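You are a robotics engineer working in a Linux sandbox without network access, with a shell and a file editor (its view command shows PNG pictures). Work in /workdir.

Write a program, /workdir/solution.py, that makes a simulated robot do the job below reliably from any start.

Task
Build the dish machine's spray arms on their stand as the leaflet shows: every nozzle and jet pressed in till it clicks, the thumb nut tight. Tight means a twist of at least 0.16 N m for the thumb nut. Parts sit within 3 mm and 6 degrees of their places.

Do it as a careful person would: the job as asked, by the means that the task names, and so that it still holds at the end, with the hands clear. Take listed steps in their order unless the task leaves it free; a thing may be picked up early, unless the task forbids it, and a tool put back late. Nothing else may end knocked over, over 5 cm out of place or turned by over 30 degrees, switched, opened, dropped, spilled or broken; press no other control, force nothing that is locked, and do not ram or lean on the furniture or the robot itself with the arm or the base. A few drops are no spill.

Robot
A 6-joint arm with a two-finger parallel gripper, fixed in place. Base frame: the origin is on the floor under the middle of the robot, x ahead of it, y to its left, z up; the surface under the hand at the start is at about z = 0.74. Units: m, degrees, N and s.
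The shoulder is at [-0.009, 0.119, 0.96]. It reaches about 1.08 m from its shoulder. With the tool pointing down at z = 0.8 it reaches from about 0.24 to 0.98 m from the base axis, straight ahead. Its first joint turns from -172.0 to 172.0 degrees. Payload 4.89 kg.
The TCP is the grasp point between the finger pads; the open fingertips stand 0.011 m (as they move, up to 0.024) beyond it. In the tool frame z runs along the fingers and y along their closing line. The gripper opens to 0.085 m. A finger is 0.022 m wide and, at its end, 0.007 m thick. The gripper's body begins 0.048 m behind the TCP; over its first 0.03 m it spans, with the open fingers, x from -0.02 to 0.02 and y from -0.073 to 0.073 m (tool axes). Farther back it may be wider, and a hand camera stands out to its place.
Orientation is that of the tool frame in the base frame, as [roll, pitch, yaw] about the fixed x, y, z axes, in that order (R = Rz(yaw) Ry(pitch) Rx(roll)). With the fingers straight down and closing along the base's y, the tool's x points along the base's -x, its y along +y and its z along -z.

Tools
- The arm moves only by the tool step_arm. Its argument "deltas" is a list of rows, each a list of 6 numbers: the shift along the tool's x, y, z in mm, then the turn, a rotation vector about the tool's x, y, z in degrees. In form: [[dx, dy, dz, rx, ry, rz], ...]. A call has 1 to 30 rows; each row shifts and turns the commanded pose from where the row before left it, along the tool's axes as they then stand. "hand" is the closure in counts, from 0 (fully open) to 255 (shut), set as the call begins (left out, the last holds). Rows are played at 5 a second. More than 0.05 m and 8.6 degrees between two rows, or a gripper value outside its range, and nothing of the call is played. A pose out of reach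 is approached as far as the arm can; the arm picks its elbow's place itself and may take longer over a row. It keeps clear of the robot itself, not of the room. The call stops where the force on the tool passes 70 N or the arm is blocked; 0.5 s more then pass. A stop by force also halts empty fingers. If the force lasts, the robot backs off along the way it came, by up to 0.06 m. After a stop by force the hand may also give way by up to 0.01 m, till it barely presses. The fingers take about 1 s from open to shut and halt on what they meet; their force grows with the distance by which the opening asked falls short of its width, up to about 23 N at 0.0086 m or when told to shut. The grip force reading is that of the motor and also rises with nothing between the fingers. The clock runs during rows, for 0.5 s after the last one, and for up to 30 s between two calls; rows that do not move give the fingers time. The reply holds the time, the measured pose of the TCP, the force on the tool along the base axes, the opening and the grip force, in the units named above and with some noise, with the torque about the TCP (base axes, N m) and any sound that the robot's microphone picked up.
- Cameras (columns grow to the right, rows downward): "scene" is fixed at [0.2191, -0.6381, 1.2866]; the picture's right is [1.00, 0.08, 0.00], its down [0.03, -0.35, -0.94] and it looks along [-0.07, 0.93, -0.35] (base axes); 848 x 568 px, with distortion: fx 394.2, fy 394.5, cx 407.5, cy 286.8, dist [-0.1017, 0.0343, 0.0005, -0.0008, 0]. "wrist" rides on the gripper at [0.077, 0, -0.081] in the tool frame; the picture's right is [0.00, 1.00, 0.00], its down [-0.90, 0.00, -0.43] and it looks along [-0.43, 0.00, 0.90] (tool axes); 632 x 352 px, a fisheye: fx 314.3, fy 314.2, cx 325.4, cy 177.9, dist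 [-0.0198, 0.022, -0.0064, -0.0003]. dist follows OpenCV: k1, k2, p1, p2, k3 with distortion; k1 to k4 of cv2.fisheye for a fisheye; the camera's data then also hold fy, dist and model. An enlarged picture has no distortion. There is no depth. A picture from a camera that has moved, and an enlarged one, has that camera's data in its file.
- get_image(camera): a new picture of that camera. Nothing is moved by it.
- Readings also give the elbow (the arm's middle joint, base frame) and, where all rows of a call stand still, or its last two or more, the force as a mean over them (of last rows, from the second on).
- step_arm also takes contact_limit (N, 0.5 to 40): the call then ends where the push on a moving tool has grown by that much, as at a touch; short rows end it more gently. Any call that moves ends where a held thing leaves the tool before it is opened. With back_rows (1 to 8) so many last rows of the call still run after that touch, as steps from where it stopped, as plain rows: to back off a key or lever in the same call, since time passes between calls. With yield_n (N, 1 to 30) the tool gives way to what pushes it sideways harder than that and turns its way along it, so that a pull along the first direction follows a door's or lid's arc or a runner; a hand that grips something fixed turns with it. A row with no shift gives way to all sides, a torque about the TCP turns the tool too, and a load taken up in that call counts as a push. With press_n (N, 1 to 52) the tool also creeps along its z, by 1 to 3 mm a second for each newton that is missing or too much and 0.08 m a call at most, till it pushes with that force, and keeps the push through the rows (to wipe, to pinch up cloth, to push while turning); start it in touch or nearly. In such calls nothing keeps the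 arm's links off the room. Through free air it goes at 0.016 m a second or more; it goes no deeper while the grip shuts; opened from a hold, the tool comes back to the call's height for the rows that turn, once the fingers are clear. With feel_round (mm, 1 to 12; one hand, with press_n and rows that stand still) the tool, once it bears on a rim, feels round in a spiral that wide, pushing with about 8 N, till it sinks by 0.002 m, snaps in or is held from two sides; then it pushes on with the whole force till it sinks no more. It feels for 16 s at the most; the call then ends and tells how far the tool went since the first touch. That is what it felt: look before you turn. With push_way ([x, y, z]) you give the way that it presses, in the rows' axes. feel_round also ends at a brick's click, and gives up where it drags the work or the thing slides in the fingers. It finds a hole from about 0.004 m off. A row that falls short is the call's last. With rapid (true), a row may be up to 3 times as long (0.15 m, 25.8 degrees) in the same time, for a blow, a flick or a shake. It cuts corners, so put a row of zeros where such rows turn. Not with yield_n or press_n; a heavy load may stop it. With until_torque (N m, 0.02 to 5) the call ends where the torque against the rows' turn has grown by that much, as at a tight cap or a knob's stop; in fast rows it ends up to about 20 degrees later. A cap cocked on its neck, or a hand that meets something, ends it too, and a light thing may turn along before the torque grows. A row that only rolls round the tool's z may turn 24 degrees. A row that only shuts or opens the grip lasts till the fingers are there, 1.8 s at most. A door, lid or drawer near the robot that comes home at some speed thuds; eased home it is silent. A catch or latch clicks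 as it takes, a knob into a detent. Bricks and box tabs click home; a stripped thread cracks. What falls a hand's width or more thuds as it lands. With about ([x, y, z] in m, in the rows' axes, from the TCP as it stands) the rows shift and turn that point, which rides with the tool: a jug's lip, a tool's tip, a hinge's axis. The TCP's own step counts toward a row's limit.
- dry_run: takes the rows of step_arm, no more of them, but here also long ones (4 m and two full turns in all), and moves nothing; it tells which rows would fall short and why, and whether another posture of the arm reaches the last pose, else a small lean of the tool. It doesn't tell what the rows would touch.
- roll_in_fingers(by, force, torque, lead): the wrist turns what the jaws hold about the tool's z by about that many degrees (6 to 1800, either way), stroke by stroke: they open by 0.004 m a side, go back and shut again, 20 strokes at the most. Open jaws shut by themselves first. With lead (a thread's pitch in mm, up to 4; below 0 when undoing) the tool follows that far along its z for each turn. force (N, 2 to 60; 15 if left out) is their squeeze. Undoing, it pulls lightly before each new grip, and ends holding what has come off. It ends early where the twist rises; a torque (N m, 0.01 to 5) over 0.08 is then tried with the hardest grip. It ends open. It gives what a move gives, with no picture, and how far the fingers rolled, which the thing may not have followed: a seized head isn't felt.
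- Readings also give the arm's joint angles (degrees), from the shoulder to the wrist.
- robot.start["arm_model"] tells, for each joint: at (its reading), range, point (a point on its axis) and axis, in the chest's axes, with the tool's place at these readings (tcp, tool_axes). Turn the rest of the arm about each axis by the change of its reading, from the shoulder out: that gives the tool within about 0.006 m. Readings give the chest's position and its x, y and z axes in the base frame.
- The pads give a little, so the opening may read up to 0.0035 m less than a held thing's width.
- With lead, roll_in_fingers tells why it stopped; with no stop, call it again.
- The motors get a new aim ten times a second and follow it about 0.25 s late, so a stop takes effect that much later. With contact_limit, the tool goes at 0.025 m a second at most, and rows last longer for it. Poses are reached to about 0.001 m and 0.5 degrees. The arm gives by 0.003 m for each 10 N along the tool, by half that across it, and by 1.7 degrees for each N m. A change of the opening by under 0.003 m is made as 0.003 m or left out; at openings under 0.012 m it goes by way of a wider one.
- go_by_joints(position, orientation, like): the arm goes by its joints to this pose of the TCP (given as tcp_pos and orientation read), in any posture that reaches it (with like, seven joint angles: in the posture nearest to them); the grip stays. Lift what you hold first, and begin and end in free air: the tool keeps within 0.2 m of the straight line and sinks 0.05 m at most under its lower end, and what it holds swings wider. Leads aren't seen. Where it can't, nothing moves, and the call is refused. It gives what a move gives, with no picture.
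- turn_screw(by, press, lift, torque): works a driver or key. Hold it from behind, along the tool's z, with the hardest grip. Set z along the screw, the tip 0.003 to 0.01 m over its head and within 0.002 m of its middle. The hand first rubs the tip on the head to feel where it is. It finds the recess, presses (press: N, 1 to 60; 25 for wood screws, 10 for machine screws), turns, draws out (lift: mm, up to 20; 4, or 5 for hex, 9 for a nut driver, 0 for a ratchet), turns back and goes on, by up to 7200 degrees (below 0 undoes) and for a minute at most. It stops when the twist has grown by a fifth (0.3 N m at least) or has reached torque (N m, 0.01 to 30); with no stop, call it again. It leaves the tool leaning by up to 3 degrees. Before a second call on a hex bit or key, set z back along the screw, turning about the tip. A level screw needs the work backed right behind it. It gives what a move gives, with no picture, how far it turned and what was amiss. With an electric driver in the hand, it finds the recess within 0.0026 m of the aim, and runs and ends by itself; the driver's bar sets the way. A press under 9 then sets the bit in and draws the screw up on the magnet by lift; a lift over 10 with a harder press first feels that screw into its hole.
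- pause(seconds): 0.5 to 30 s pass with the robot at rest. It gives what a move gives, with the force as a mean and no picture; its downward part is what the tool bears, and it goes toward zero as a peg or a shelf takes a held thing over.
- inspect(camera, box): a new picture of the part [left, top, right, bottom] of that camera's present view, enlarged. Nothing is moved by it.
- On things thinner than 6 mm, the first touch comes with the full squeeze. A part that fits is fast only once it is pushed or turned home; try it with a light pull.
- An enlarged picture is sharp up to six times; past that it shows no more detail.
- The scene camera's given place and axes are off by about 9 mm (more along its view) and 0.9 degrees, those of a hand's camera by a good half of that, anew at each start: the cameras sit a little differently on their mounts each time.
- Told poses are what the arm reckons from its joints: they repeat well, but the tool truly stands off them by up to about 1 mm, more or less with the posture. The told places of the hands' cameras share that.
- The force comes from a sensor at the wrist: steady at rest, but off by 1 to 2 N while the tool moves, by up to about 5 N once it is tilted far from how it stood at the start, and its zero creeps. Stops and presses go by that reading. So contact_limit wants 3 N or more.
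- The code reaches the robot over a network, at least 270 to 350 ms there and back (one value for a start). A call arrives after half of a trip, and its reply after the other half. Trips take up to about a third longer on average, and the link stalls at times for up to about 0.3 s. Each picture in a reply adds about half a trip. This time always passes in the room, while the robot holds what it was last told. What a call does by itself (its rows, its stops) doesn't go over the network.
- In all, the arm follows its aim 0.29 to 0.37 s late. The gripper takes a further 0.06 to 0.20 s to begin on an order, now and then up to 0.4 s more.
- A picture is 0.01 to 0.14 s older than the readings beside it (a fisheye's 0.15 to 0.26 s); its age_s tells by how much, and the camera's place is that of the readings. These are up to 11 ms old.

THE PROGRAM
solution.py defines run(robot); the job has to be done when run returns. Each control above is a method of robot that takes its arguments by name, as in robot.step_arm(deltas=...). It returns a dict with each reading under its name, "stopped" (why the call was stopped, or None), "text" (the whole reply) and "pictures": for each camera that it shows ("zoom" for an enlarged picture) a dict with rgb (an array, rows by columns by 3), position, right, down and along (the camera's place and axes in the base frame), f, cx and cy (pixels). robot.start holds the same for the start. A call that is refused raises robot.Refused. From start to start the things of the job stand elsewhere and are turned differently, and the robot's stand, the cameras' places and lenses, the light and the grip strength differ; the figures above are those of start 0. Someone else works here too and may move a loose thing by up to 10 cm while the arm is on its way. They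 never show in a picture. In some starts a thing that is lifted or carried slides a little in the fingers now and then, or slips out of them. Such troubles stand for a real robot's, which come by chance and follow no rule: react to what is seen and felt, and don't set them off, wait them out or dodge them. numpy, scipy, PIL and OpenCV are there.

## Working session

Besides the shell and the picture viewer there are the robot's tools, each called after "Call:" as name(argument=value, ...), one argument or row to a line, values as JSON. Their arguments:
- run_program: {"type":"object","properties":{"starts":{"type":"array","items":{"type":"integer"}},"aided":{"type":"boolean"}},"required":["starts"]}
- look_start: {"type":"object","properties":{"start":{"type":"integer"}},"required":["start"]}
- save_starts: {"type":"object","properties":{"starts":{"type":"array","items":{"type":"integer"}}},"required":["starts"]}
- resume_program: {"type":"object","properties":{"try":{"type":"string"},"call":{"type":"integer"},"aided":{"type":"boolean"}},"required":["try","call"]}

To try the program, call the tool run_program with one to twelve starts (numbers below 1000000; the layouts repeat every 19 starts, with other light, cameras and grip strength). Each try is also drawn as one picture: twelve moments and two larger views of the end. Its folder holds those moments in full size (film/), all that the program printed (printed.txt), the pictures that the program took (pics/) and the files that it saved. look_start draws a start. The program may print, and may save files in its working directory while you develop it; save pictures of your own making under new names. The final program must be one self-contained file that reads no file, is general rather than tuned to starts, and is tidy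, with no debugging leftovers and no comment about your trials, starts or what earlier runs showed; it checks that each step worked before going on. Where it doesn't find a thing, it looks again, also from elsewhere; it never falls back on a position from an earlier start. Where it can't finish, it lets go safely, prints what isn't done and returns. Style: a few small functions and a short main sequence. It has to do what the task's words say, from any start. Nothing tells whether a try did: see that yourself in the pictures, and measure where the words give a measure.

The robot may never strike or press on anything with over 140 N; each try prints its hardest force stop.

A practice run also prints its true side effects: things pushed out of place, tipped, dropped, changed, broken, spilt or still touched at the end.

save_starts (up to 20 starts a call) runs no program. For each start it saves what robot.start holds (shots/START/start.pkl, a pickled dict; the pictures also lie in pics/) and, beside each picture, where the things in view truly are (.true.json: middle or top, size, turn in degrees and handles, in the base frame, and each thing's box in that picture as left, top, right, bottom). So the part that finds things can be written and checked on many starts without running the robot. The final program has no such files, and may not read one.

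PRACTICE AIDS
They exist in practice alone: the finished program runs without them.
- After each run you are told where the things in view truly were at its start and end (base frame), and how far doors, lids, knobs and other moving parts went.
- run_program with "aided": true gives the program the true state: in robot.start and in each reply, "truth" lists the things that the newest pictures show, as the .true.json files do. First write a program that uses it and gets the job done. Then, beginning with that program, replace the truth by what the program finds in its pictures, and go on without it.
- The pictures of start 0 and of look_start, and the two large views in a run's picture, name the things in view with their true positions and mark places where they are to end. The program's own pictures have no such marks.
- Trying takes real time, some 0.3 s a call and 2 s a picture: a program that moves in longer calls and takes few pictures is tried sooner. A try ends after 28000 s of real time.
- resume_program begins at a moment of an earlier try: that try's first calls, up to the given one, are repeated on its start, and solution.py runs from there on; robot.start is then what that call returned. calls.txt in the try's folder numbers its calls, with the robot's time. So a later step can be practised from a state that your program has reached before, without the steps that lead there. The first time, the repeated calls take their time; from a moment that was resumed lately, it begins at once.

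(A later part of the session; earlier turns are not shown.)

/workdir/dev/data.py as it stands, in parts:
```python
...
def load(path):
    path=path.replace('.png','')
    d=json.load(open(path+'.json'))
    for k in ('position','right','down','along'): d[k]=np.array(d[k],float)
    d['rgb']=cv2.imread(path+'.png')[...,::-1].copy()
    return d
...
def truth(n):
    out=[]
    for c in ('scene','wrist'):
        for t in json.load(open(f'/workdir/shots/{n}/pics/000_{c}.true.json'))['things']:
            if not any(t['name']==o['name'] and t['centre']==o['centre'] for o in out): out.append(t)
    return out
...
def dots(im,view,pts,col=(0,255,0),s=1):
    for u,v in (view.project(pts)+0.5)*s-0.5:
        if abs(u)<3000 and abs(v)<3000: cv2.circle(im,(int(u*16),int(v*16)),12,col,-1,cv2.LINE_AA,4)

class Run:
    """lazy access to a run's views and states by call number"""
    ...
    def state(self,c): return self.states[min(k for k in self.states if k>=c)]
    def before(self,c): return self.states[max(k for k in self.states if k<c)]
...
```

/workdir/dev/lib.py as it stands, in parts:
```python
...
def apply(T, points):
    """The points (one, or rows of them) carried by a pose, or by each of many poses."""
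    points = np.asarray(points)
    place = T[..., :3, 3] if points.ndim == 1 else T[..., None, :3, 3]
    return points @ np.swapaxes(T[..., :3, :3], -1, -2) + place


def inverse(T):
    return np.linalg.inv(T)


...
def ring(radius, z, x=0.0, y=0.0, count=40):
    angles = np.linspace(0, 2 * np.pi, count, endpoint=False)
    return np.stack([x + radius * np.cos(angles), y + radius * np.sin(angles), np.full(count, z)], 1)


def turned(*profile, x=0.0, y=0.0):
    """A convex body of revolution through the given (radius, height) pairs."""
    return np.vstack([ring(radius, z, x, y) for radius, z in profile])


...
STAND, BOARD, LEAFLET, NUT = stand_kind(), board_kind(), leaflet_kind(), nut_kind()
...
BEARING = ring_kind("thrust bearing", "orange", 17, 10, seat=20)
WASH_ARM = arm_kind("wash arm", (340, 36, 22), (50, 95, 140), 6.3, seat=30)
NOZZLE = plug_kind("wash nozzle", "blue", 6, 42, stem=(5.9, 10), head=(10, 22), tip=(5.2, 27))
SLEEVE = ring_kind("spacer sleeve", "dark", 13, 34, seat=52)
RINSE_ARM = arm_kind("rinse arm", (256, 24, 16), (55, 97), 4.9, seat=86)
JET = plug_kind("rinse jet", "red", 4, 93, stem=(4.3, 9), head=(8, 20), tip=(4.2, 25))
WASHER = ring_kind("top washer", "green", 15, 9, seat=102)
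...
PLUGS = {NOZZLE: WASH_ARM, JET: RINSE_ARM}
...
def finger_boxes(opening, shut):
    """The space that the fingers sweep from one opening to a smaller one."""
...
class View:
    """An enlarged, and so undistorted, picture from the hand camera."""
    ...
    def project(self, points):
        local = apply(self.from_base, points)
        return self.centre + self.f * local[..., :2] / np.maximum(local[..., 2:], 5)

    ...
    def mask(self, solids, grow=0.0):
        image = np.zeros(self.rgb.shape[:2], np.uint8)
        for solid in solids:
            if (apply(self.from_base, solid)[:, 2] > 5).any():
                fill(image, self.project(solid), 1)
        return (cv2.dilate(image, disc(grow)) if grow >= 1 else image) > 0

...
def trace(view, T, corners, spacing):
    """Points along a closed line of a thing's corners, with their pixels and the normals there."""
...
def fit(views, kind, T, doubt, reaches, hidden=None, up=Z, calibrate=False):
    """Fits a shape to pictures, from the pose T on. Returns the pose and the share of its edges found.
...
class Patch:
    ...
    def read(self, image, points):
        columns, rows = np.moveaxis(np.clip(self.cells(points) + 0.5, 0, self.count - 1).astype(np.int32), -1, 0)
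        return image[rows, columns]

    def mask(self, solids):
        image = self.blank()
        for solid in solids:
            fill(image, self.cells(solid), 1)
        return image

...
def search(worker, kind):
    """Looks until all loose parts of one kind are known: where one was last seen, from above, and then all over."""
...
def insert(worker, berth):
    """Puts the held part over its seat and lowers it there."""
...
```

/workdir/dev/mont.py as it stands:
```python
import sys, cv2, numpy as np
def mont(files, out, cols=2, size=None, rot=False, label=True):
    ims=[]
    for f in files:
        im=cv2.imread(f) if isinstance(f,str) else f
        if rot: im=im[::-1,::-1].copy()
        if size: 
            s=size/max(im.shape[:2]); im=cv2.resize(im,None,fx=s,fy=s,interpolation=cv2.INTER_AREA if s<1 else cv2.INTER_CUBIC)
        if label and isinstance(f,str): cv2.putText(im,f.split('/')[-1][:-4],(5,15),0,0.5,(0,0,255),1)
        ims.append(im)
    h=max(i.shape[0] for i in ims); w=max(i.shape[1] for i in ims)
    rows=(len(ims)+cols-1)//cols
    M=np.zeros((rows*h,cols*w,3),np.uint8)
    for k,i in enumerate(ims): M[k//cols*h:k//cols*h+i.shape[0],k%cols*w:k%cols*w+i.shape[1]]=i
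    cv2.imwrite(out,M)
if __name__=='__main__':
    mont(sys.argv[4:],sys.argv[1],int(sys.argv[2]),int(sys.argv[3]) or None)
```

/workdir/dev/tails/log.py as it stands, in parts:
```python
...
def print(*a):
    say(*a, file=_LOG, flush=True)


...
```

View /workdir/v/a.png

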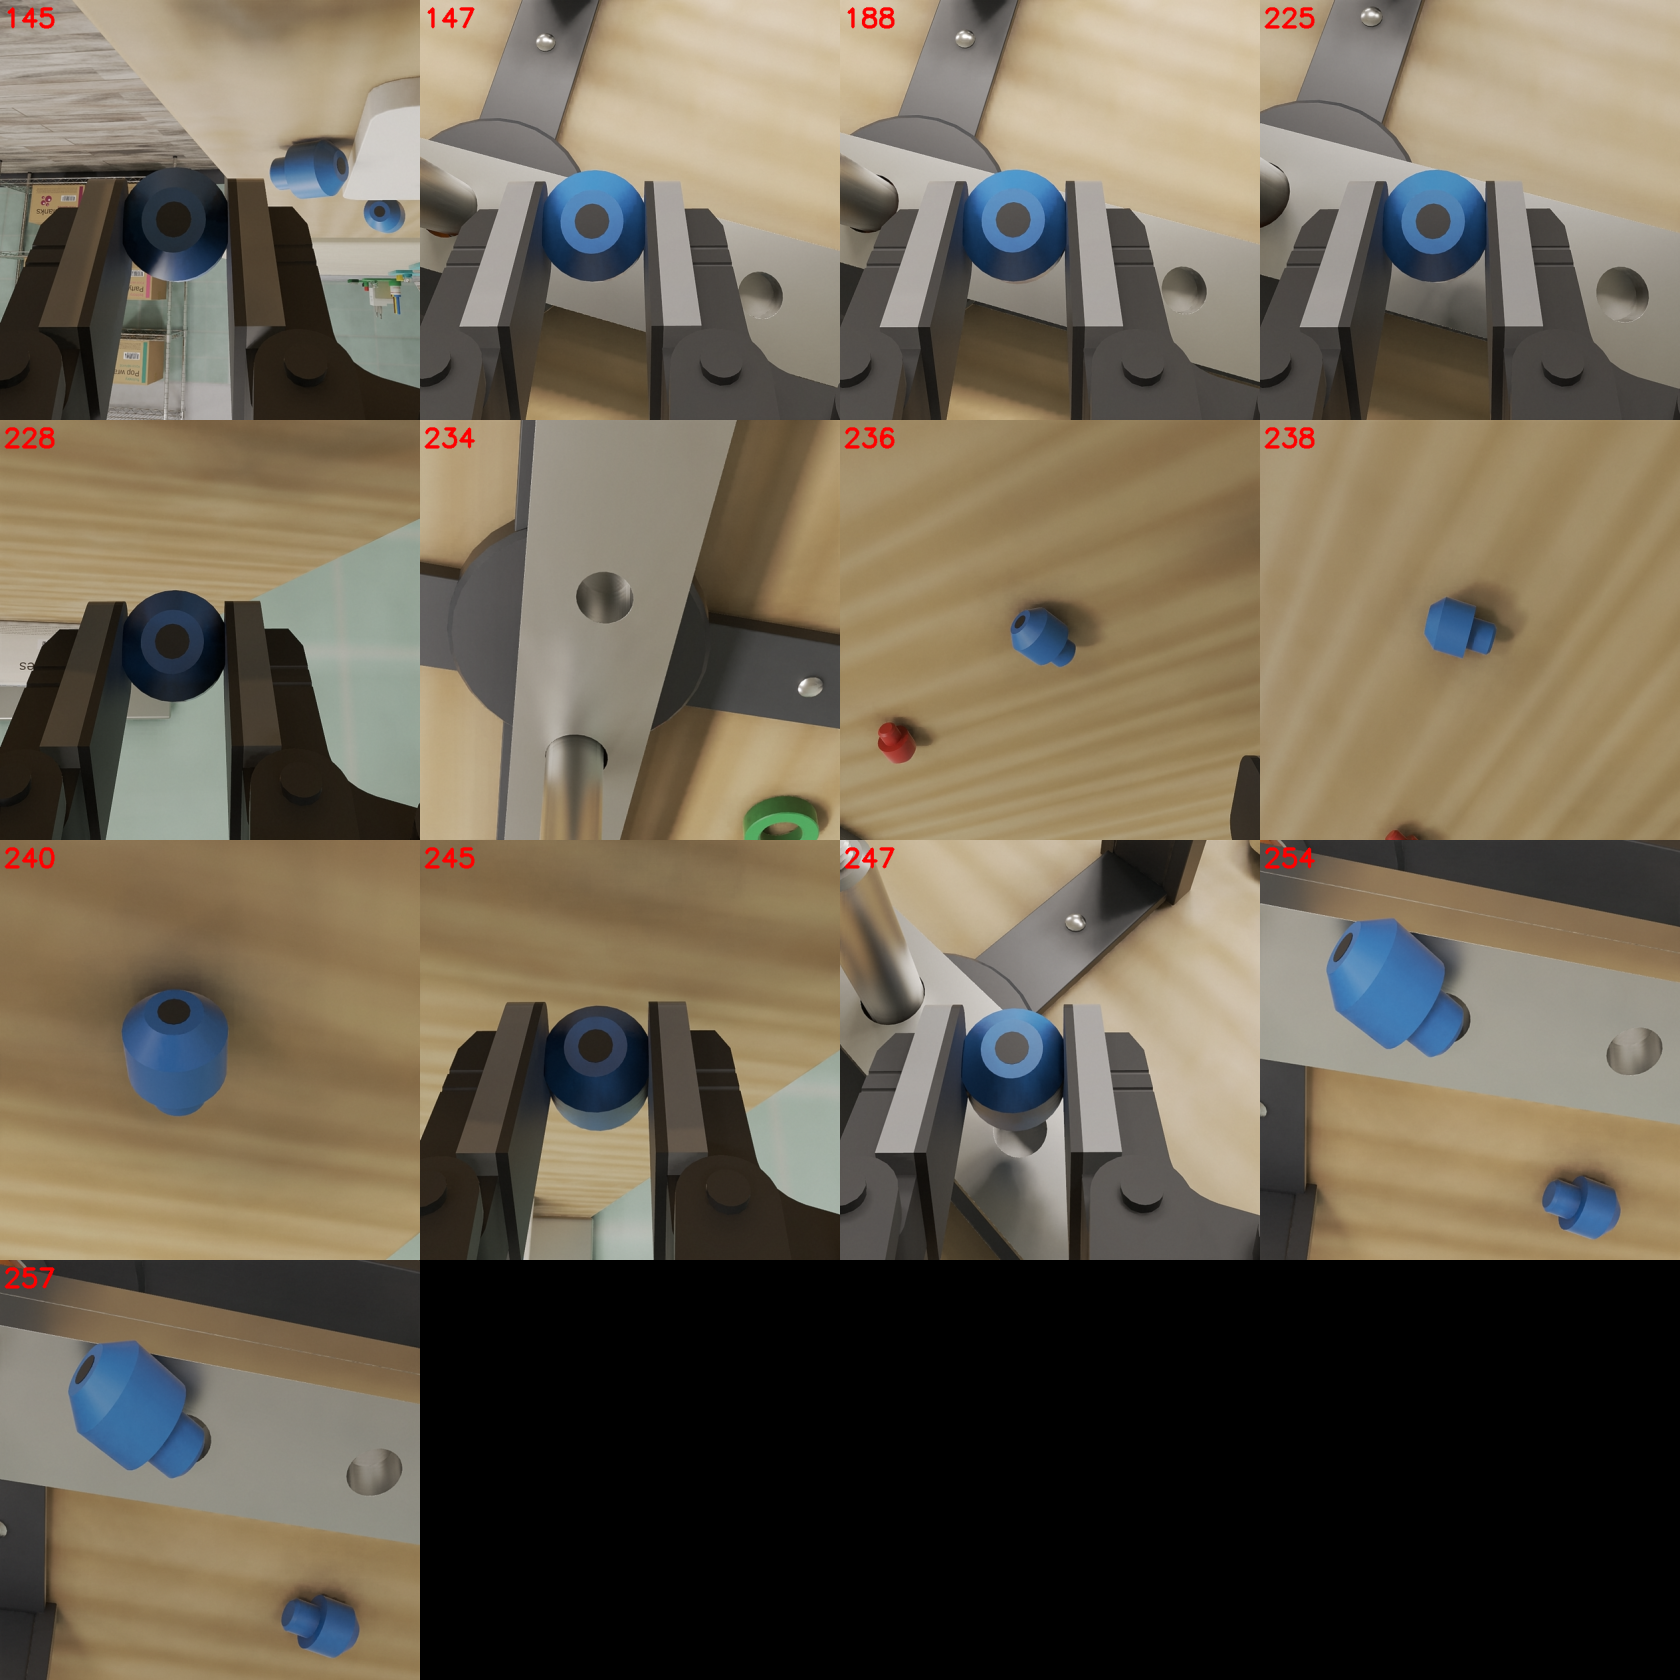

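```bash
cd /workdir && cat > /tmp/st.py <<'E'
import re,glob,sys
for f in sorted(glob.glob(sys.argv[1])):
    L=open(f).read().split('\n'); out=[]; kind=None; lefts=[]; hands=[]
    for i,l in enumerate(L):
        m=re.search(r'examine -> (\w+ \w+)',l)
        if m: kind=m.group(1); hands=[]
        m=re.search(r'measure_in_hand -> mid \[ *(\S+) +(\S+) +(\S+) *\] slant (\S+).* q(\S+)',l)
        if m: hands.append([float(m.group(k)) for k in (1,3,4,5)])
        m=re.search(r'sink -> left (\S+)',l)
        if m: lefts.append(float(m.group(1)))
        m=re.search(r'work_in -> (\w+) lean (\d+).* enough (\S+)',l)
        if m:
            if kind in('wash nozzle','rinse jet'):
                d=7.5-float(m.group(3)); h=re.search(r'height_over_seat -> \w+ \w+ (\S+)',L[i+1]); p=re.search(r'moved \[ *\S+ +\S+ +(\S+) *\]',L[i+2])
                dh=[round(a-b,1) for a,b in zip(hands[-1],hands[0])][:3]
                print(f.split('/')[1][-2:],kind[-3:],m.group(2),'d%.1f'%d,[round(x+d,1) for x in lefts],'seen',h and h.group(1),'push',p and p.group(1),'dh',dh if max(map(abs,dh))>0.7 else '',hands[-1][3])
            lefts=[]
E
python3 /tmp/st.py 'runs/02[56]_*/trace.txt' | cut -c1-170 | head -130
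```

```text
t0 zle 59 d5.6 [7.0] seen 6.4 push -6.1 dh  0.81
t0 zle 59 d4.1 [10.5, 7.0] seen 6.4 push -6. dh  0.94
t0 zle 59 d3.9 [6.0] seen 4.2 push -5.7 dh  0.84
t0 zle 66 d2.0 [10.8, 6.3] seen 6.1 push -5.7 dh [0.1, 1.4, -1.5] 0.77
t0 zle 67 d2.0 [5.6] seen 4.7 push -4. dh  0.92
t0 zle 60 d2.0 [9.2, 4.7] seen 5.6 push -6. dh  0.97
t0 jet 67 d2.9 [3.6] seen 1.0 push -1.4 dh  0.82
t0 jet 66 d5.8 [8.6, 9.8, 9.8, 6.0] seen 1.5 push -1.3 dh [0.7, -0.9, -0.8] 0.85
t0 jet 67 d3.5 [3.6] seen 1.3 push -1.6 dh [0.1, -0.5, -0.9] 0.94
t0 jet 45 d5.3 [5.1] seen 1.5 push -1.5 dh  0.9
11 zle 43 d4.9 [6.9] seen 7.4 push -5.7 dh [-0.3, 0.7, -1.0] 0.99
11 zle 59 d3.7 [11.3, 6.5] seen 6.5 push -5.4 dh  0.89
11 zle 67 d5.2 [11.5, 7.1] seen 7.0 push -5.8 dh [2.9, -2.9, -3.7] 0.85
11 zle 67 d2.0 [11.5, 6.8] seen 5.3 push -3.7 dh  0.82
11 zle 43 d3.4 [5.5] seen 6.5 push -6.1 dh [-0.9, 2.2, -2.9] 0.96
11 zle 59 d3.3 [11.2, 6.3] seen 6.3 push -2.6 dh  0.94
11 jet 67 d2.0 [9.1, 1.8] seen 2.9 push -1.5 dh [1.1, -0.9, -1.6] 0.89
11 jet 66 d4.9 [10.4, 10.2, 10.2, 10.2, 4.5] seen 2.9 push -1.5 dh  0.86
11 jet 66 d2.0 [2.6] seen 2.0 push -1.6 dh [2.1, -2.2, -2.4] 0.84
t5 zle 59 d3.8 [10.3, 10.2, 11.0, 6.6] seen 4.8 push -5.9 dh  0.74
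t5 zle 59 d3.3 [11.1, 11.1, 10.9, 7.0] seen 6.0 push -5.9 dh  0.83
t5 zle 59 d3.1 [6.3] seen 5.7 push -5.6 dh  0.83
t5 zle 66 d2.0 [6.4] seen 6.4 push -3.1 dh  0.82
39 zle 59 d3.7 [6.6] seen 7.3 push -3.2 dh  0.84
39 zle 60 d2.9 [11.0, 11.0, 10.8, 6.4] seen 5.7 push -5.2 dh  0.97
39 zle 60 d3.4 [6.3] seen 6.7 push -0.3 dh  0.86
39 zle 60 d3.2 [10.9, 11.0, 10.8, 6.5] seen 6.5 push -3.3 dh  0.96
39 zle 66 d2.0 [10.4, 10.3, 9.9, 10.2, 9.6, 10.2, 9.9, 9.8, 10.0, 10.1] seen None push None dh [1.3, -1.2, -2.2] 0.98
39 zle 60 d2.6 [10.8, 5.9] seen 6.3 push -3.5 dh [1.8, -1.3, -7.9] 0.98
39 zle 59 d2.0 [11.0, 11.1, 11.0, 6.0] seen 5.3 push -5.2 dh  0.89
39 jet 67 d2.0 [2.4] seen 1.6 push -1.7 dh [1.0, -1.3, -1.1] 0.9
39 jet 67 d3.0 [9.6, 9.7, 9.5, 9.5, 9.7, 3.4] seen 2.4 push -1.3 dh [0.7, -0.8, -0.9] 0.92
39 jet 67 d2.1 [2.1] seen 2.6 push -1.5 dh  0.78
39 jet 68 d2.0 [8.7, 2.0] seen 2.5 push -1.5 dh  0.84
40 zle 43 d4.0 [5.8] seen 6.6 push -5.8 dh [-0.5, 1.1, -1.8] 0.93
40 zle 66 d3.2 [10.5, 11.0, 11.5, 6.6] seen 5.9 push -5.6 dh  0.9
40 zle 67 d5.2 [11.4, 6.8] seen 5.1 push -5.4 dh  0.75
40 zle 59 d3.3 [11.6, 6.7] seen 5.9 push -3.5 dh  0.83
40 zle 59 d3.8 [6.6] seen 5.5 push -3.3 dh  0.85
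40 zle 59 d5.1 [11.1, 7.4] seen 7.0 push -2.9 dh  0.92
40 jet 67 d4.1 [9.7, 3.5] seen 1.9 push -1.2 dh  0.84
40 jet 66 d4.8 [4.8] seen 1.7 push -1.3 dh [1.1, -1.4, -1.3] 0.92
40 jet 67 d4.2 [4.1] seen 1.6 push -1.3 dh  0.87
40 jet 66 d4.3 [10.4, 10.3, 4.9] seen 2.3 push -1.3 dh [0.6, -0.8, -1.0] 0.88
41 zle 59 d4.1 [10.7, 6.6] seen 4.9 push -5.7 dh  0.8
41 zle 56 d2.3 [5.4] seen 6.2 push -0.2 dh [-0.6, 0.8, 1.1] 0.78
41 zle 59 d4.1 [9.5, 9.6, 9.5, 9.5, 5.9] seen 10.2 push -7.9 dh [0.2, -0.5, 1.0] 0.74
41 zle 58 d4.1 [10.6, 6.4] seen 5.9 push -5.4 dh  0.87
41 zle 55 d2.0 [3.4] seen 9.2 push -7.7 dh [-2.6, 4.8, -4.5] 0.75
41 zle 67 d2.7 [10.1, 6.0] seen 6.5 push -5.8 dh  0.94
41 jet 67 d4.2 [4.3] seen 1.2 push -1.6 dh  0.83
41 jet 66 d5.9 [8.4, 9.0, 8.0, 9.0, 9.0, 6.0] seen 1.3 push -1.5 dh [0.7, -0.6, -1.2] 0.84
41 jet 67 d3.8 [3.8] seen 1.4 push -1.3 dh  0.86
41 jet 66 d5.0 [5.3] seen 0.5 push -1.7 dh  0.85
42 zle 53 d2.0 [3.8] seen None push None dh [-3.4, 6.4, -6.5] 0.77
42 zle 59 d5.0 [15.5, 16.9, 17.0, 17.9, 19.5, 19.1, 19.1, 19.6, 19.3, 19.3] seen None push None dh [2.1, -3.1, -0.2] 0.83
42 zle 44 d5.4 [7.2] seen None push None dh [-0.3, 0.7, -1.2] 0.94
42 zle 54 d2.0 [7.6, 1.6] seen None push None dh [-3.2, 5.7, -5.5] 0.76
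42 zle 44 d5.4 [6.9] seen 10.7 push -0.2 dh [-0.3, 0.7, -1.3] 1.0
42 zle 60 d2.0 [10.3, 9.7, 9.5, 9.4, 9.5, 9.3, 8.8, 8.6, 8.9, 7.9] seen None push None dh  0.97
42 zle 38 d2.0 [5.8] seen 5.3 push -5.2 dh [2.6, 0.2, -22.4] 0.99
42 zle 60 d3.6 [10.4, 10.4, 10.5, 5.8] seen 6.3 push -5.5 dh  0.83
42 zle 53 d2.0 [4.5] seen None push None dh [-3.2, 6.1, -6.6] 0.77
42 zle 66 d2.0 [10.7, 10.6, 10.3, 10.4, 5.1] seen 6.1 push -3.7 dh  0.84
42 zle 0 d2.3 [6.3] seen 6.0 push -5.2 dh  0.98
42 zle 66 d2.0 [6.0] seen 5.2 push -5.3 dh  0.75
42 jet 67 d3.8 [4.0] seen 2.2 push -1.3 dh  0.87
42 jet 67 d2.0 [1.7] seen 1.8 push -1.3 dh  0.95
42 jet 69 d2.1 [2.2] seen 0.2 push -1.5 dh [-1.4, 1.6, 1.8] 0.8
42 jet 66 d3.6 [10.2, 3.4] seen 1.4 push -1.7 dh [0.2, -0.2, -1.1] 0.92
43 zle 59 d4.1 [10.7, 10.9, 10.9, 10.7, 10.2, 10.5, 11.0, 7.0] seen 5.3 push -6. dh  0.81
43 zle 59 d3.3 [10.2, 5.7] seen 6.4 push -5.9 dh  0.85
43 zle 59 d2.1 [10.5, 10.4, 10.6, 5.9] seen 5.2 push -5.5 dh  0.83
43 zle 66 d2.0 [6.1] seen 6.1 push -5.4 dh  0.95
43 zle 66 d2.0 [5.8] seen 5.1 push -5.3 dh  0.9
43 zle 67 d2.0 [6.3] seen 6.8 push -3.6 dh  0.95
43 jet 68 d2.9 [8.2, 8.4, 8.3, 2.7] seen 1.8 push -1.3 dh  0.79
43 jet 66 d3.9 [3.5] seen 2.3 push -1. dh  0.86
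43 jet 68 d3.3 [2.9] seen 1.9 push -1.4 dh  0.79
43 jet 66 d2.6 [2.6] seen 1.6 push -1.7 dh  0.84
44 zle 60 d2.5 [10.8, 10.7, 10.6, 10.9, 10.6, 11.0, 10.9, 10.8, 6.6] seen 7.2 push -5.4 dh  0.85
44 zle 60 d3.4 [10.6, 10.7, 10.7, 10.6, 10.6, 10.4, 10.5, 10.5, 6.5] seen 7.5 push -5.5 dh  0.85
44 zle 42 d4.4 [6.4] seen 10.9 push -7.6 dh [-0.6, 1.7, -2.4] 1.0
44 zle 60 d3.3 [10.8, 11.0, 6.1] seen 6.9 push -5.2 dh  0.75
44 zle 59 d3.6 [6.3] seen 7.1 push -0.3 dh  0.85
44 zle 52 d3.4 [6.6] seen 6.7 push -3.1 dh  0.85
45 zle 42 d2.6 [4.1] seen 7.7 push -6.3 dh [-1.0, 2.6, -3.0] 0.93
45 zle 52 d4.1 [6.6] seen 7.2 push -5.4 dh  0.91
45 zle 68 d2.0 [10.5, 10.6, 10.9, 10.6, 10.6, 6.0] seen 7.1 push -5.6 dh [0.6, -0.7, -0.8] 0.83
45 zle 39 d2.0 [5.3] seen 7.4 push -5.5 dh [-2.1, 3.5, 3.9] 0.67
45 zle 42 d4.1 [5.3] seen 7.7 push -3.4 dh [-0.8, 1.9, -2.2] 0.88
45 zle 42 d2.2 [4.7] seen 8.3 push -4.4 dh [-1.0, 2.6, -3.3] 0.88
45 jet 68 d3.2 [9.4, 9.8, 3.3] seen 3.3 push -1.4 dh  0.86
45 jet 66 d2.9 [9.8, 2.6] seen 3.4 push -1.5 dh  0.96
45 jet 67 d2.5 [2.6] seen 1.0 push -1.8 dh  0.91
45 jet 66 d3.0 [9.0, 3.3] seen 3.0 push -1.5 dh  0.86
46 zle 42 d3.6 [8.5, 5.1] seen 7.0 push -3.9 dh [-1.3, 1.7, -2.9] 0.94
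46 zle 59 d3.8 [6.7] seen 6.7 push -5.2 dh  0.89
46 zle 42 d3.8 [9.0, 5.3] seen 5.7 push -6. dh [-1.4, 1.5, -2.7] 0.97
46 zle 67 d2.0 [11.0, 10.9, 11.0, 6.0] seen 5.3 push -5.3 dh  0.89
46 zle 59 d3.0 [11.2, 6.2] seen 5.6 push -5.2 dh  0.85
46 zle 42 d2.6 [8.8, 4.8] seen 6.2 push -5.9 dh [-0.9, 2.4, -2.9] 0.94
47 zle 43 d6.3 [8.2, 8.5, 7.9, 11.2, 10.9, 8.2, 11.1, 8.4, 8.0, 7.8] seen None push None dh  1.0
47 zle 44 d6.2 [7.8, 8.0, 7.7, 7.7, 10.5, 8.1, 10.4, 10.5, 10.6, 10.3] seen None push None dh [-0.3, 0.4, 0.8] 1.0
47 zle 53 d2.0 [4.6] seen None push None dh [-3.4, 6.4, -7.0] 0.81
47 zle 59 d5.0 [11.4, 7.4] seen 7.6 push -5.7 dh  0.82
47 zle 59 d3.2 [11.4, 6.7] seen 6.0 push -5.5 dh  0.93
47 zle 43 d5.5 [7.3] seen 10.8 push -7.1 dh [-0.2, 0.6, -1.3] 1.0
47 zle 59 d4.2 [7.1] seen 7.0 push -5.7 dh  0.84
47 zle 67 d2.0 [6.7] seen 7.1 push -5.2 dh  0.89
48 zle 60 d3.1 [11.2, 11.2, 11.3, 11.1, 6.7] seen 6.4 push -5.2 dh  0.81
48 zle 59 d4.3 [11.0, 10.9, 11.0, 11.0, 10.9, 11.0, 7.2] seen 7.1 push -6. dh  0.87
48 zle 59 d3.1 [11.1, 11.0, 11.1, 11.1, 11.0, 6.6] seen 7.2 push -3.6 dh  0.8
```

```bash
cd /workdir/dev && cat > hands.py <<'E'
"""dataset of in-hand pictures: (run, call, kind, prior pose, result pose, index in carry)"""
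from data import *
import re, os
def hands(pattern):
    out=[]
    for f in sorted(glob.glob(f'/workdir/runs/{pattern}/trace.txt')):
        name=f.split('/')[-2]; idx=0; r=None
        for l in open(f):
            if ' take ' in l: idx=0; rough='ROUGH' in l
            m=re.match(r'\[(\d+)\] measure_in_hand ->',l)
            if m:
                r=r or Run(name); c=int(m.group(1))
                if not rough and r.before(c)['held'] and r.state(c)['held']:
                    out.append(dict(run=name,call=c,idx=idx,kind=r.before(c)['held'][0],prior=r.before(c)['held'][1],result=r.state(c)['held'][1],file=r.files[c],opening=r.state(c)['opening'],cam=r.cam))
                idx+=1
    return out
def view_of(h): return View(load(h['file']),h['cam'],h['opening'])
def desc(k,T):
    m=apply(T,k.middle); a=T[:3,2]; return np.array([m[0],m[1],m[2],np.degrees(np.arctan2(a[0],-a[2])),np.degrees(a[1])])
if __name__=='__main__':
    H=hands(sys.argv[1]); pickle.dump(H,open(sys.argv[2],'wb')); print(len(H))
E
time python3 hands.py '02[56]_*' /tmp/hands.pkl
cat > /tmp/a.py <<'E'
from hands import *
H=pickle.load(open('/tmp/hands.pkl','rb'))
ims=[]
for i,h in enumerate(H):
    if h['idx']==1 and h['kind']=='wash nozzle':
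        d=desc(NOZZLE,h['result'])-desc(NOZZLE,h['prior'])
        if abs(d[2])>2.4 and len(ims)<12:
            print(h['run'],h['call'],desc(NOZZLE,H[i-1]['prior']),desc(NOZZLE,h['prior']),desc(NOZZLE,h['result']))
            for g in (H[i-1],h):
                v=view_of(g); im=v.rgb[...,::-1].copy(); T=v.tool@h['prior']
                s=2; im=cv2.resize(im,None,fx=s,fy=s,interpolation=cv2.INTER_CUBIC)
                for rr,z in ((2.86,27),(5.2,27),(10,22),(10,10)): dots(im,v,apply(T,ring(rr,z,count=24)),(0,255,255),s)
                c=(v.project(apply(T,NOZZLE.middle))*s).astype(int); im=im[c[1]-230:c[1]+190,c[0]-210:c[0]+210].copy()
                cv2.putText(im,f"{g['run'][-2:]} {g['call']}",(5,25),0,0.8,(0,0,255),2); ims.append(im)
mont(ims,'/workdir/v/a.png',4,None)
E
python3 -c "import sys; sys.path.insert(0,'.'); exec(open('/tmp/a.py').read())"
```

```text
489
025_start11 202 [-3.8 -0.  19.1 67.5 -0.4] [-5.3  0.1 20.3 70.7  0.2] [-2.4 -0.  17.4 67.   0.1]
026_start41 274 [-3.   0.  20.7 60.2 -0.1] [-2.  -0.4 19.5 59.3  0.2] [-4.6 -0.5 24.3 54.8 -0.2]
026_start42 163 [-3.8  0.  20.6 59.9 -0.1] [-2.5 -0.  19.2 59.4 -0.6] [-5.9  0.1 25.6 52.9 -0.7]
026_start42 409 [-6.   0.  21.9 60.2 -0.1] [-4.8 -0.  20.5 59.2 -0.5] [-2.7 -0.2 17.4 59.  -0.2]
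026_start42 1532 [-4.3  0.  21.3 60.1  0.1] [-3.1 -0.  19.6 59.4 -0.1] [-6.3  0.1 25.3 53.9 -0.1]
026_start42 1779 [-3.1  0.  20.5 59.9 -0.1] [-2.3 -0.1 19.5 59.2 -0.9] [-5.5  0.1 25.6 52.6 -1.1]
real	0m0.815s
user	0m0.880s
sys	0m0.077s
```

View /workdir/v/a.png

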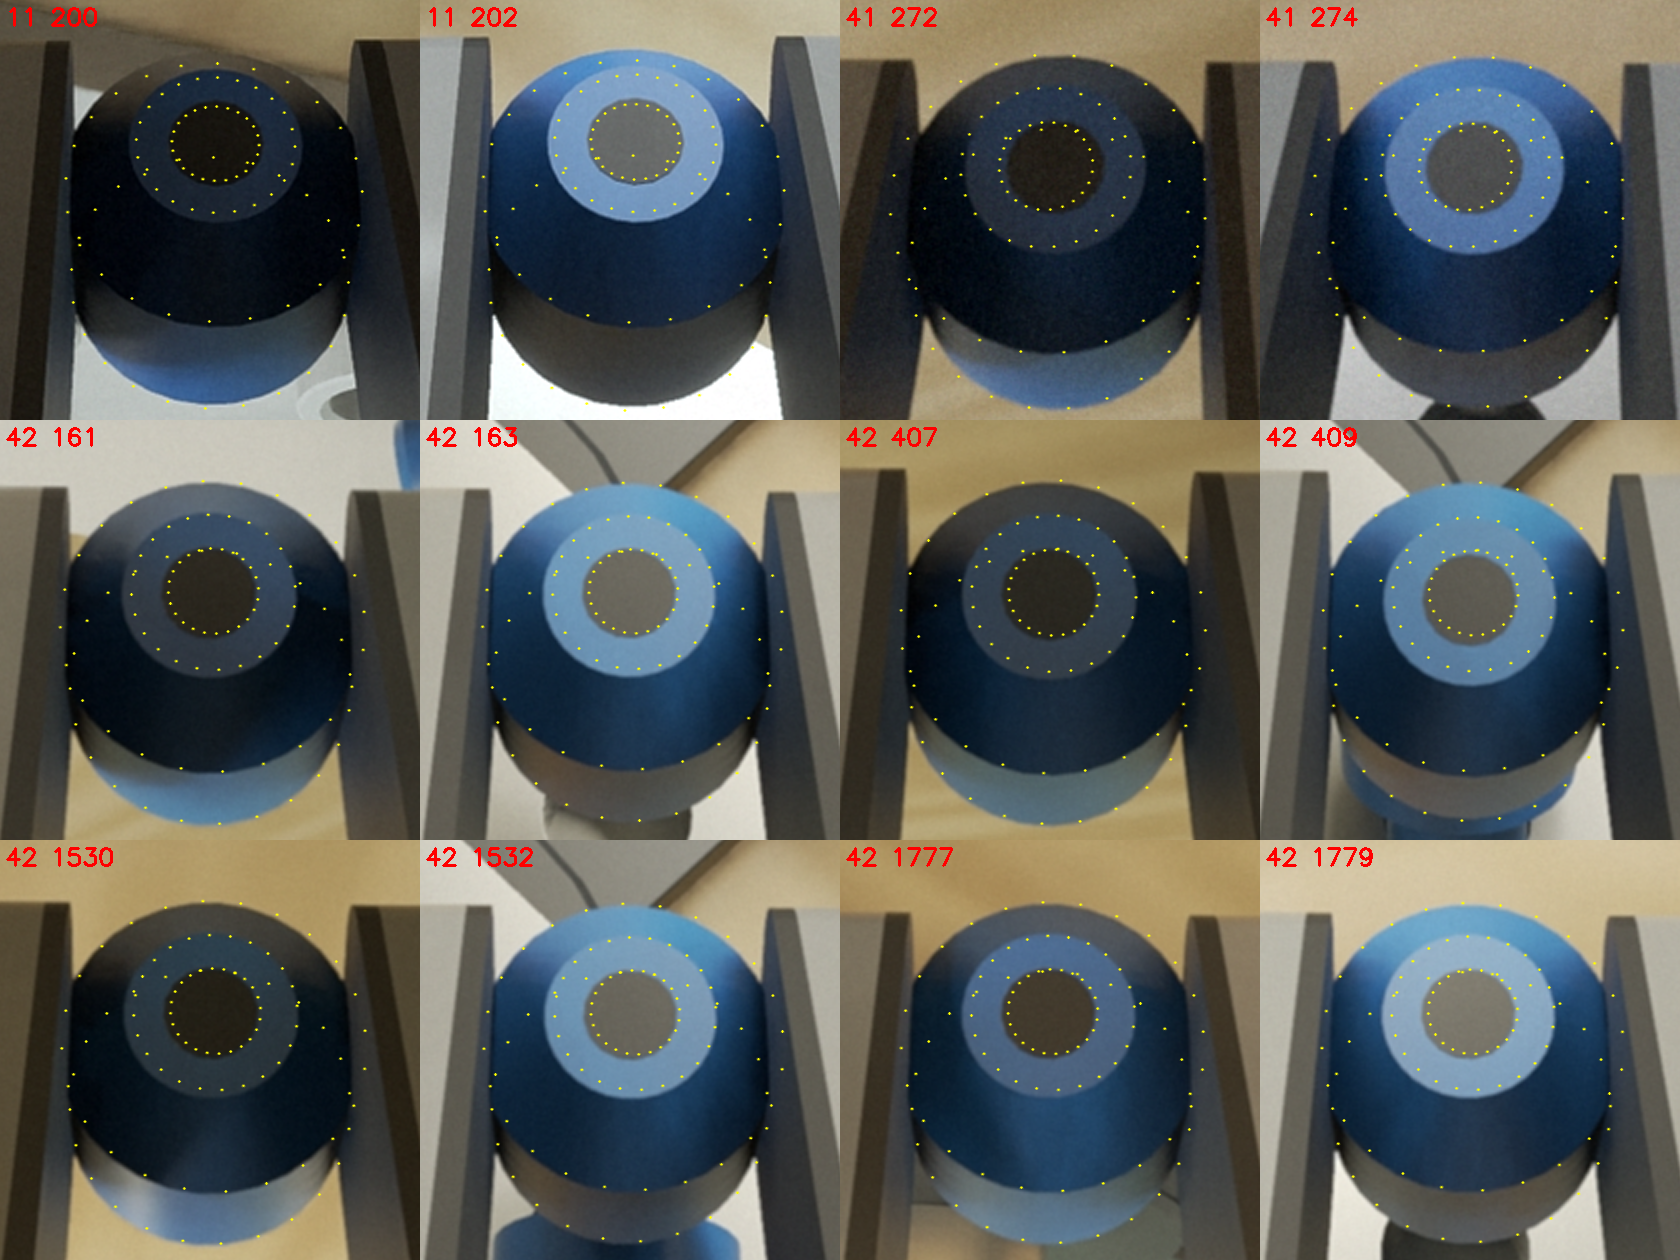

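```bash
cd /workdir/dev && cat > /tmp/a.py <<'E'
from hands import *
seen=set()
for t in truth(0):
    if t['name'][:8] not in seen: seen.add(t['name'][:8]); print(t['name'],t['size'])
H=pickle.load(open('/tmp/hands.pkl','rb'))
def close(kind,tip,ori,top=None,head=None):
    k=kind; r=k.width/2; z0,z1=k.band; h=top or k.height; z1=head or z1
    solids=[k.solids[0],turned((r,z0),(r,z1),(tip,h))]
    return replace(k,tint='log',solids=solids,marks=[ring(ori,h),ring(tip,h),ring(r,z1)])
def measure(h,ck,prior):
    v=view_of(h); k=ck
    hidden=v.mask([apply(v.tool,s) for s in finger_boxes(k.width-1,k.width-1)])
    T,q=fit([v],k,v.tool@prior,(2,1,1,4),(3,2,1.2,0.8,0.6),[hidden],v.tool[:3,1])
    return inverse(v.tool)@T,q
for kind,opts in ((NOZZLE,[(5.5,3.0),(5.5,3.0,27,21.6)]),(JET,[(4.4,2.4),(4.4,2.4,25,20.4)])):
  for o in opts:
    ck=close(kind,*o); D=[];E=[]
    for i,h in enumerate(H):
        if h['kind']==kind.name and h['idx']==0 and 20<desc(kind,h['prior'])[3]<75 and H[i+1]['idx']==1:
            T,q=measure(h,ck,h['prior']); T2,q2=measure(H[i+1],ck,T)
            D.append(np.r_[desc(kind,T)-desc(kind,h['prior']),q]); E.append(np.r_[desc(kind,T2)-desc(kind,T),q2])
    np.set_printoptions(precision=2)
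    print(kind.name,o,len(D)); print('  vs pre-grip',np.median(D,0),np.std(D,0)); print('  second     ',np.median(E,0),np.std(E,0),np.abs(E).max(0), np.min(E,0)[-1])
E
time python3 -c "import sys; sys.path.insert(0,'.'); exec(open('/tmp/a.py').read())"
```

```text
wash arm [0.34, 0.036, 0.022]
rinse arm [0.256, 0.024, 0.016]
thrust bearing [0.034, 0.034, 0.01]
spacer sleeve [0.026, 0.026, 0.034]
top washer [0.03, 0.03, 0.009]
wash nozzle [0.02, 0.02, 0.027]
rinse jet [0.016, 0.016, 0.025]
thumb nut [0.034, 0.034, 0.018]
wash nozzle (5.5, 3.0) 77
  vs pre-grip [ 0.57  0.05 -0.2  -0.54 -0.14  0.99] [0.36 0.28 0.62 0.45 0.55 0.01]
  second      [ 0.09  0.   -0.09 -0.21 -0.01  0.97] [0.22 0.04 0.28 0.38 0.19 0.02] [0.69 0.13 0.8  2.55 0.57 1.  ] 0.8946756100480807
wash nozzle (5.5, 3.0, 27, 21.6) 77
  vs pre-grip [ 0.86  0.04 -0.42 -1.29 -0.12  0.99] [0.35 0.29 0.59 0.44 0.51 0.02]
  second      [ 0.07  0.   -0.09 -0.22 -0.03  0.97] [0.22 0.04 0.25 0.37 0.19 0.02] [0.75 0.13 0.68 2.54 0.58 1.  ] 0.882000175744601
rinse jet (4.4, 2.4) 32
  vs pre-grip [ 0.25  0.07 -0.08 -0.18 -0.08  0.83] [0.83 0.27 1.13 1.26 0.6  0.05]
  second      [-0.23 -0.01  0.28  0.05 -0.02  0.83] [0.73 0.08 0.93 0.95 0.34 0.05] [1.51 0.27 2.34 2.72 1.11 0.9 ] 0.7060847285321495
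rinse jet (4.4, 2.4, 25, 20.4) 32
  vs pre-grip [-0.57  0.08  0.81  0.72 -0.04  0.84] [0.74 0.26 1.09 1.21 0.61 0.05]
  second      [-0.26 -0.    0.34  0.03 -0.04  0.83] [0.75 0.08 0.95 0.92 0.29 0.05] [2.05 0.2  2.42 2.22 1.14 0.9 ] 0.7071938107457182
real	0m22.808s
user	0m22.477s
sys	0m0.308s
```

```bash
cd /workdir/dev && cat > /tmp/a.py <<'E'
from hands import *
H=pickle.load(open('/tmp/hands.pkl','rb'))
ims=[]
J=[i for i,h in enumerate(H) if h['kind']=='rinse jet' and h['idx']==0]
for i in J[::7][:6]:
    for g in (H[i],H[i+1]):
        v=view_of(g); im=v.rgb[...,::-1].copy(); T=v.tool@H[i]['prior']
        s=2; im=cv2.resize(im,None,fx=s,fy=s,interpolation=cv2.INTER_CUBIC)
        for rr,z in ((2.4,25),(4.4,25),(8,20),(8,9)): dots(im,v,apply(T,ring(rr,z,count=24)),(0,255,255),s)
        c=(v.project(apply(T,JET.middle))*s).astype(int); im=im[c[1]-230:c[1]+150,c[0]-190:c[0]+190].copy()
        cv2.putText(im,f"{g['run'][-2:]} {g['call']}",(5,25),0,0.8,(0,0,255),2); ims.append(im)
mont(ims,'/workdir/v/a.png',4,None)
E
python3 -c "import sys; sys.path.insert(0,'.'); exec(open('/tmp/a.py').read())"
```

```text
(no output)
```

View /workdir/v/a.png

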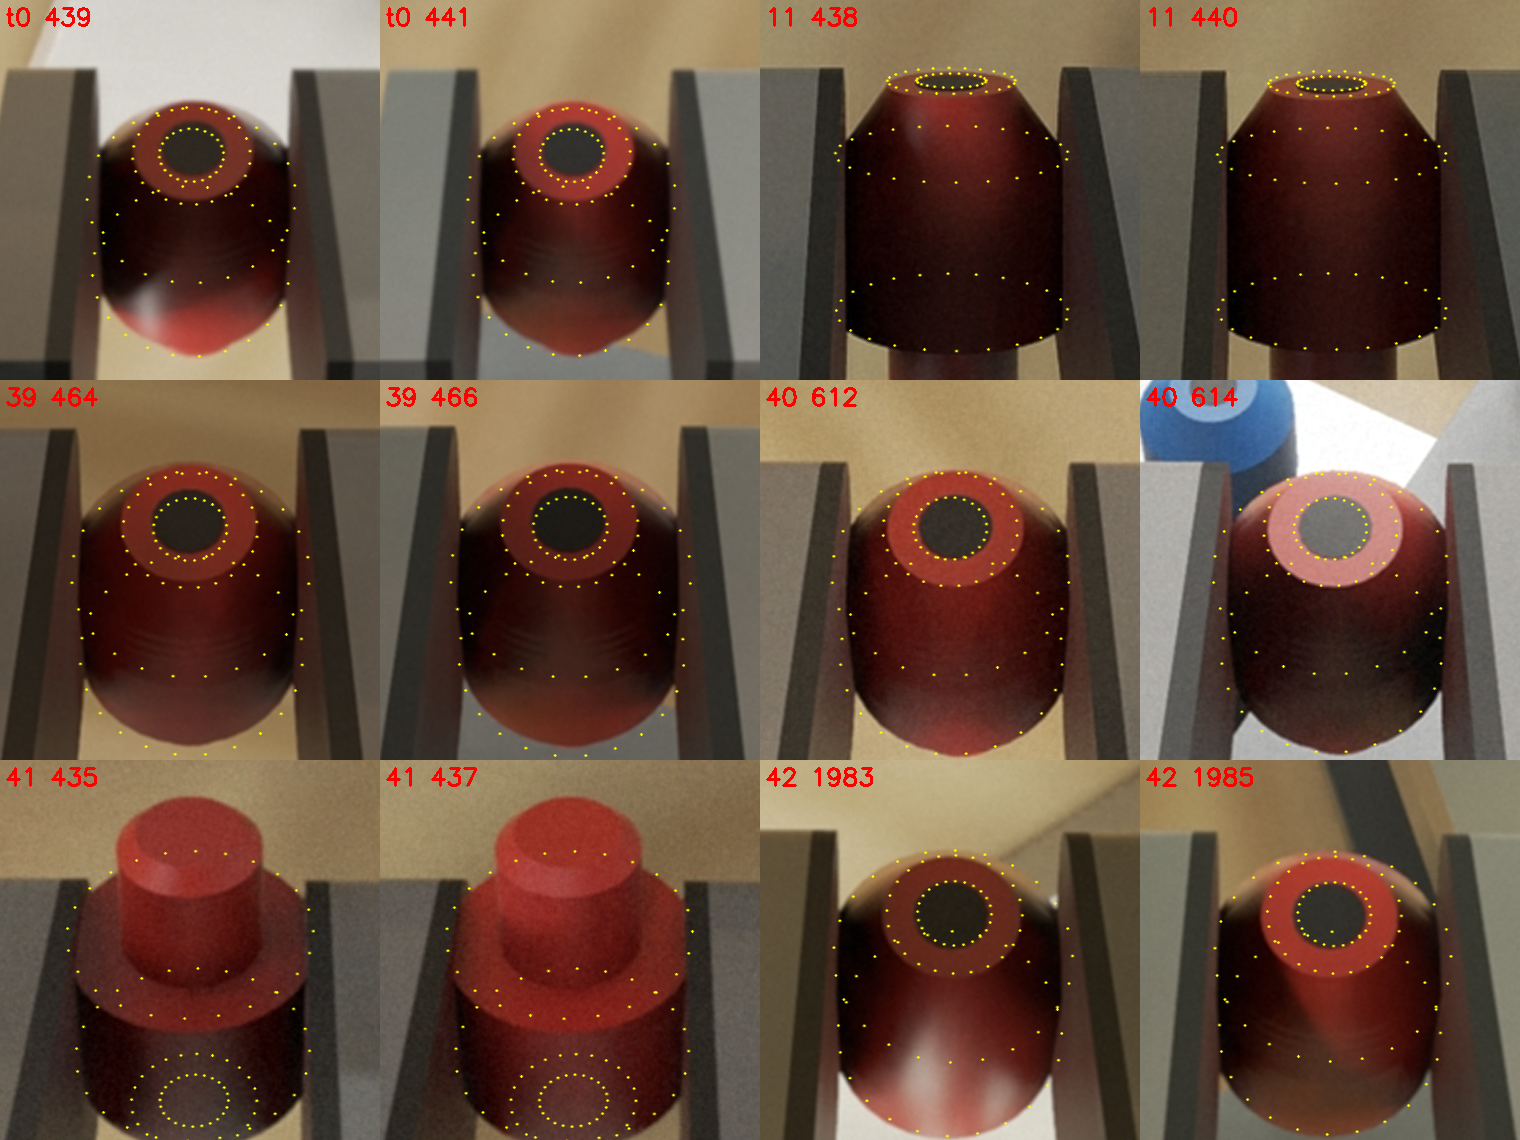

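```bash
cd /workdir/dev && cat > /tmp/a.py <<'E'
from hands import *
H=pickle.load(open('/tmp/hands.pkl','rb'))
def close(kind,tip,ori,tint,crease):
    k=kind; r=k.width/2; z0,z1=k.band; h=k.height
    solids=[k.solids[0],turned((r,z0),(r,z1),(tip,h))]
    return replace(k,tint=tint,solids=solids,marks=[ring(ori,h),ring(tip,h)]+[ring(r,z1)]*crease)
def measure(h,ck,prior,d):
    v=view_of(h); k=ck
    hidden=v.mask([apply(v.tool,s) for s in finger_boxes(k.width-1,k.width-1)])
    T,q=fit([v],k,v.tool@prior,d,(3,2,1.2,0.8,0.6),[hidden],v.tool[:3,1])
    return inverse(v.tool)@T,q
np.set_printoptions(precision=2)
for kind,opts in ((NOZZLE,[(5.5,3.0,'log',0)]),(JET,[(4.4,2.4,'log',0),(4.4,2.4,'red',0)]),(BEARING,[None,'log']),(WASHER,[None,'log']),(SLEEVE,[None,'log']),(NUT,[None]),(WASH_ARM,[None]),(RINSE_ARM,[None])):
  for o in opts:
    ck=close(kind,*o) if type(o) is tuple else replace(kind,tint=o or kind.tint); D=[];E=[]
    for i,h in enumerate(H[:-1]):
        if h['kind']==kind.name and h['idx']==0 and (kind not in PLUGS or 20<desc(kind,h['prior'])[3]<75) and H[i+1]['idx']==1:
            T,q=measure(h,ck,h['prior'],(2,1,1,4)); T2,q2=measure(H[i+1],ck,T,(2,1,1,4))
            D.append(np.r_[desc(kind,T)-desc(kind,h['prior']),q]); E.append(np.r_[desc(kind,T2)-desc(kind,T),q2])
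    print(kind.name,o,len(D)); print('  vs pre-grip',np.median(D,0),np.std(D,0),np.abs(D).max(0)[:5],np.min(D,0)[-1].round(2)); print('  second     ',np.median(E,0),np.std(E,0),np.abs(E).max(0)[:5], np.min(E,0)[-1].round(2))
E
time python3 -c "import sys; sys.path.insert(0,'.'); exec(open('/tmp/a.py').read())"
```

```text
wash nozzle (5.5, 3.0, 'log', 0) 77
  vs pre-grip [ 0.67  0.04 -0.43 -0.83 -0.25  1.  ] [0.39 0.28 1.04 0.87 0.56 0.02] [1.58 0.57 3.01 4.01 1.62] 0.91
  second      [ 0.07 -0.   -0.04 -0.18 -0.01  0.96] [0.2  0.04 0.31 0.35 0.17 0.03] [0.6  0.09 1.16 2.51 0.71] 0.87
rinse jet (4.4, 2.4, 'log', 0) 32
  vs pre-grip [ 0.51  0.08 -0.36 -0.6  -0.1   0.97] [0.56 0.27 0.75 0.68 0.7  0.03] [1.83 0.59 1.75 1.71 2.07] 0.87
  second      [-0.19  0.    0.21 -0.05  0.01  0.96] [0.58 0.07 0.69 0.71 0.26 0.03] [1.47 0.21 1.9  2.27 0.95] 0.89
rinse jet (4.4, 2.4, 'red', 0) 32
  vs pre-grip [ 0.64  0.06 -0.61 -0.48 -0.04  0.87] [0.49 0.26 0.68 0.59 0.7  0.04] [1.95 0.55 2.12 1.63 2.2 ] 0.77
  second      [ 0.23  0.   -0.24 -0.42 -0.06  0.91] [0.38 0.05 0.46 0.48 0.2  0.03] [1.46 0.1  2.05 1.83 0.51] 0.83
thrust bearing None 14
  vs pre-grip [-0.24  0.05 -0.54 -2.21 -0.19  1.  ] [0.62 0.33 0.86 2.09 0.32 0.13] [1.57 0.66 2.41 3.96 0.79] 0.47
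  second      [ 0.11 -0.   -0.09 -0.4  -0.17  0.98] [0.2  0.07 0.31 1.3  0.52 0.07] [0.43 0.2  0.61 4.97 1.02] 0.74
thrust bearing log 14
  vs pre-grip [-0.26  0.07 -0.41 -2.37 -0.09  1.  ] [0.68 0.32 1.05 3.02 0.39 0.13] [1.91 0.64 2.28 7.6  0.94] 0.5
  second      [ 0.13 -0.01  0.04 -1.74  0.03  0.98] [0.41 0.09 0.74 1.72 0.72 0.06] [1.08 0.21 1.76 5.67 1.12] 0.74
top washer None 10
  vs pre-grip [-0.14  0.01 -0.3   2.37 -0.2   1.  ] [0.4  0.29 0.81 2.07 0.41 0.03] [0.85 0.57 1.86 7.65 0.81] 0.89
  second      [ 0.01  0.02 -0.14 -0.64  0.14  0.98] [0.44 0.06 0.4  2.33 0.47 0.02] [1.11 0.13 0.9  6.62 1.15] 0.95
top washer log 10
  vs pre-grip [-0.23  0.02 -0.46  1.01 -0.33  0.99] [0.33 0.31 0.88 2.63 0.66 0.02] [0.56 0.58 1.84 7.56 1.1 ] 0.92
  second      [-0.08  0.04  0.09 -0.74 -0.22  0.98] [0.2  0.05 0.31 2.08 0.61 0.01] [0.62 0.11 0.64 6.65 1.33] 0.94
spacer sleeve None 12
  vs pre-grip [-0.55  0.14 -0.64  3.67 -0.12  1.  ] [1.12 0.32 1.02 3.09 0.36 0.05] [1.99 0.78 2.93 4.85 1.04] 0.82
  second      [ 0.27 -0.08  0.26 -1.67  0.09  0.94] [0.5  0.14 0.57 2.37 0.41 0.03] [0.91 0.27 1.19 4.79 0.82] 0.91
spacer sleeve log 12
  vs pre-grip [-0.58  0.14 -0.54  3.44 -0.11  1.  ] [1.14 0.29 1.02 3.09 0.31 0.05] [1.95 0.54 2.9  4.87 0.57] 0.8
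  second      [-0.08 -0.04  0.11  0.27 -0.02  0.96] [0.7  0.14 0.71 2.45 0.42 0.03] [1.92 0.29 1.51 5.26 0.87] 0.9
thumb nut None 7
  vs pre-grip [-1.78  0.11  1.67 -0.32 -0.15  0.9 ] [1.04 0.25 1.03 0.55 0.58 0.05] [3.38 0.48 2.61 1.01 1.03] 0.77
  second      [-0.48 -0.01  0.48 -0.1  -0.24  0.91] [0.58 0.08 0.66 0.47 0.33 0.08] [1.82 0.15 2.02 0.99 0.55] 0.73
wash arm None 13
  vs pre-grip [-0.17  0.02 -0.86 -0.02  0.02  0.78] [0.46 0.23 0.37 0.15 0.15 0.08] [1.16 0.35 1.38 0.27 0.27] 0.63
  second      [-0.1  -0.01  0.16  0.05  0.07  0.74] [0.13 0.08 0.18 0.11 0.08 0.09] [0.29 0.22 0.72 0.35 0.19] 0.59
rinse arm None 10
  vs pre-grip [-0.54 -0.   -0.   -0.2  -0.05  0.74] [0.3  0.24 0.39 0.23 0.09 0.09] [0.88 0.42 0.78 0.43 0.21] 0.54
  second      [-0.11  0.02  0.    0.01 -0.04  0.62] [0.12 0.04 0.11 0.23 0.07 0.08] [0.33 0.06 0.18 0.52 0.19] 0.51
real	0m23.716s
user	0m23.340s
sys	0m0.427s
```

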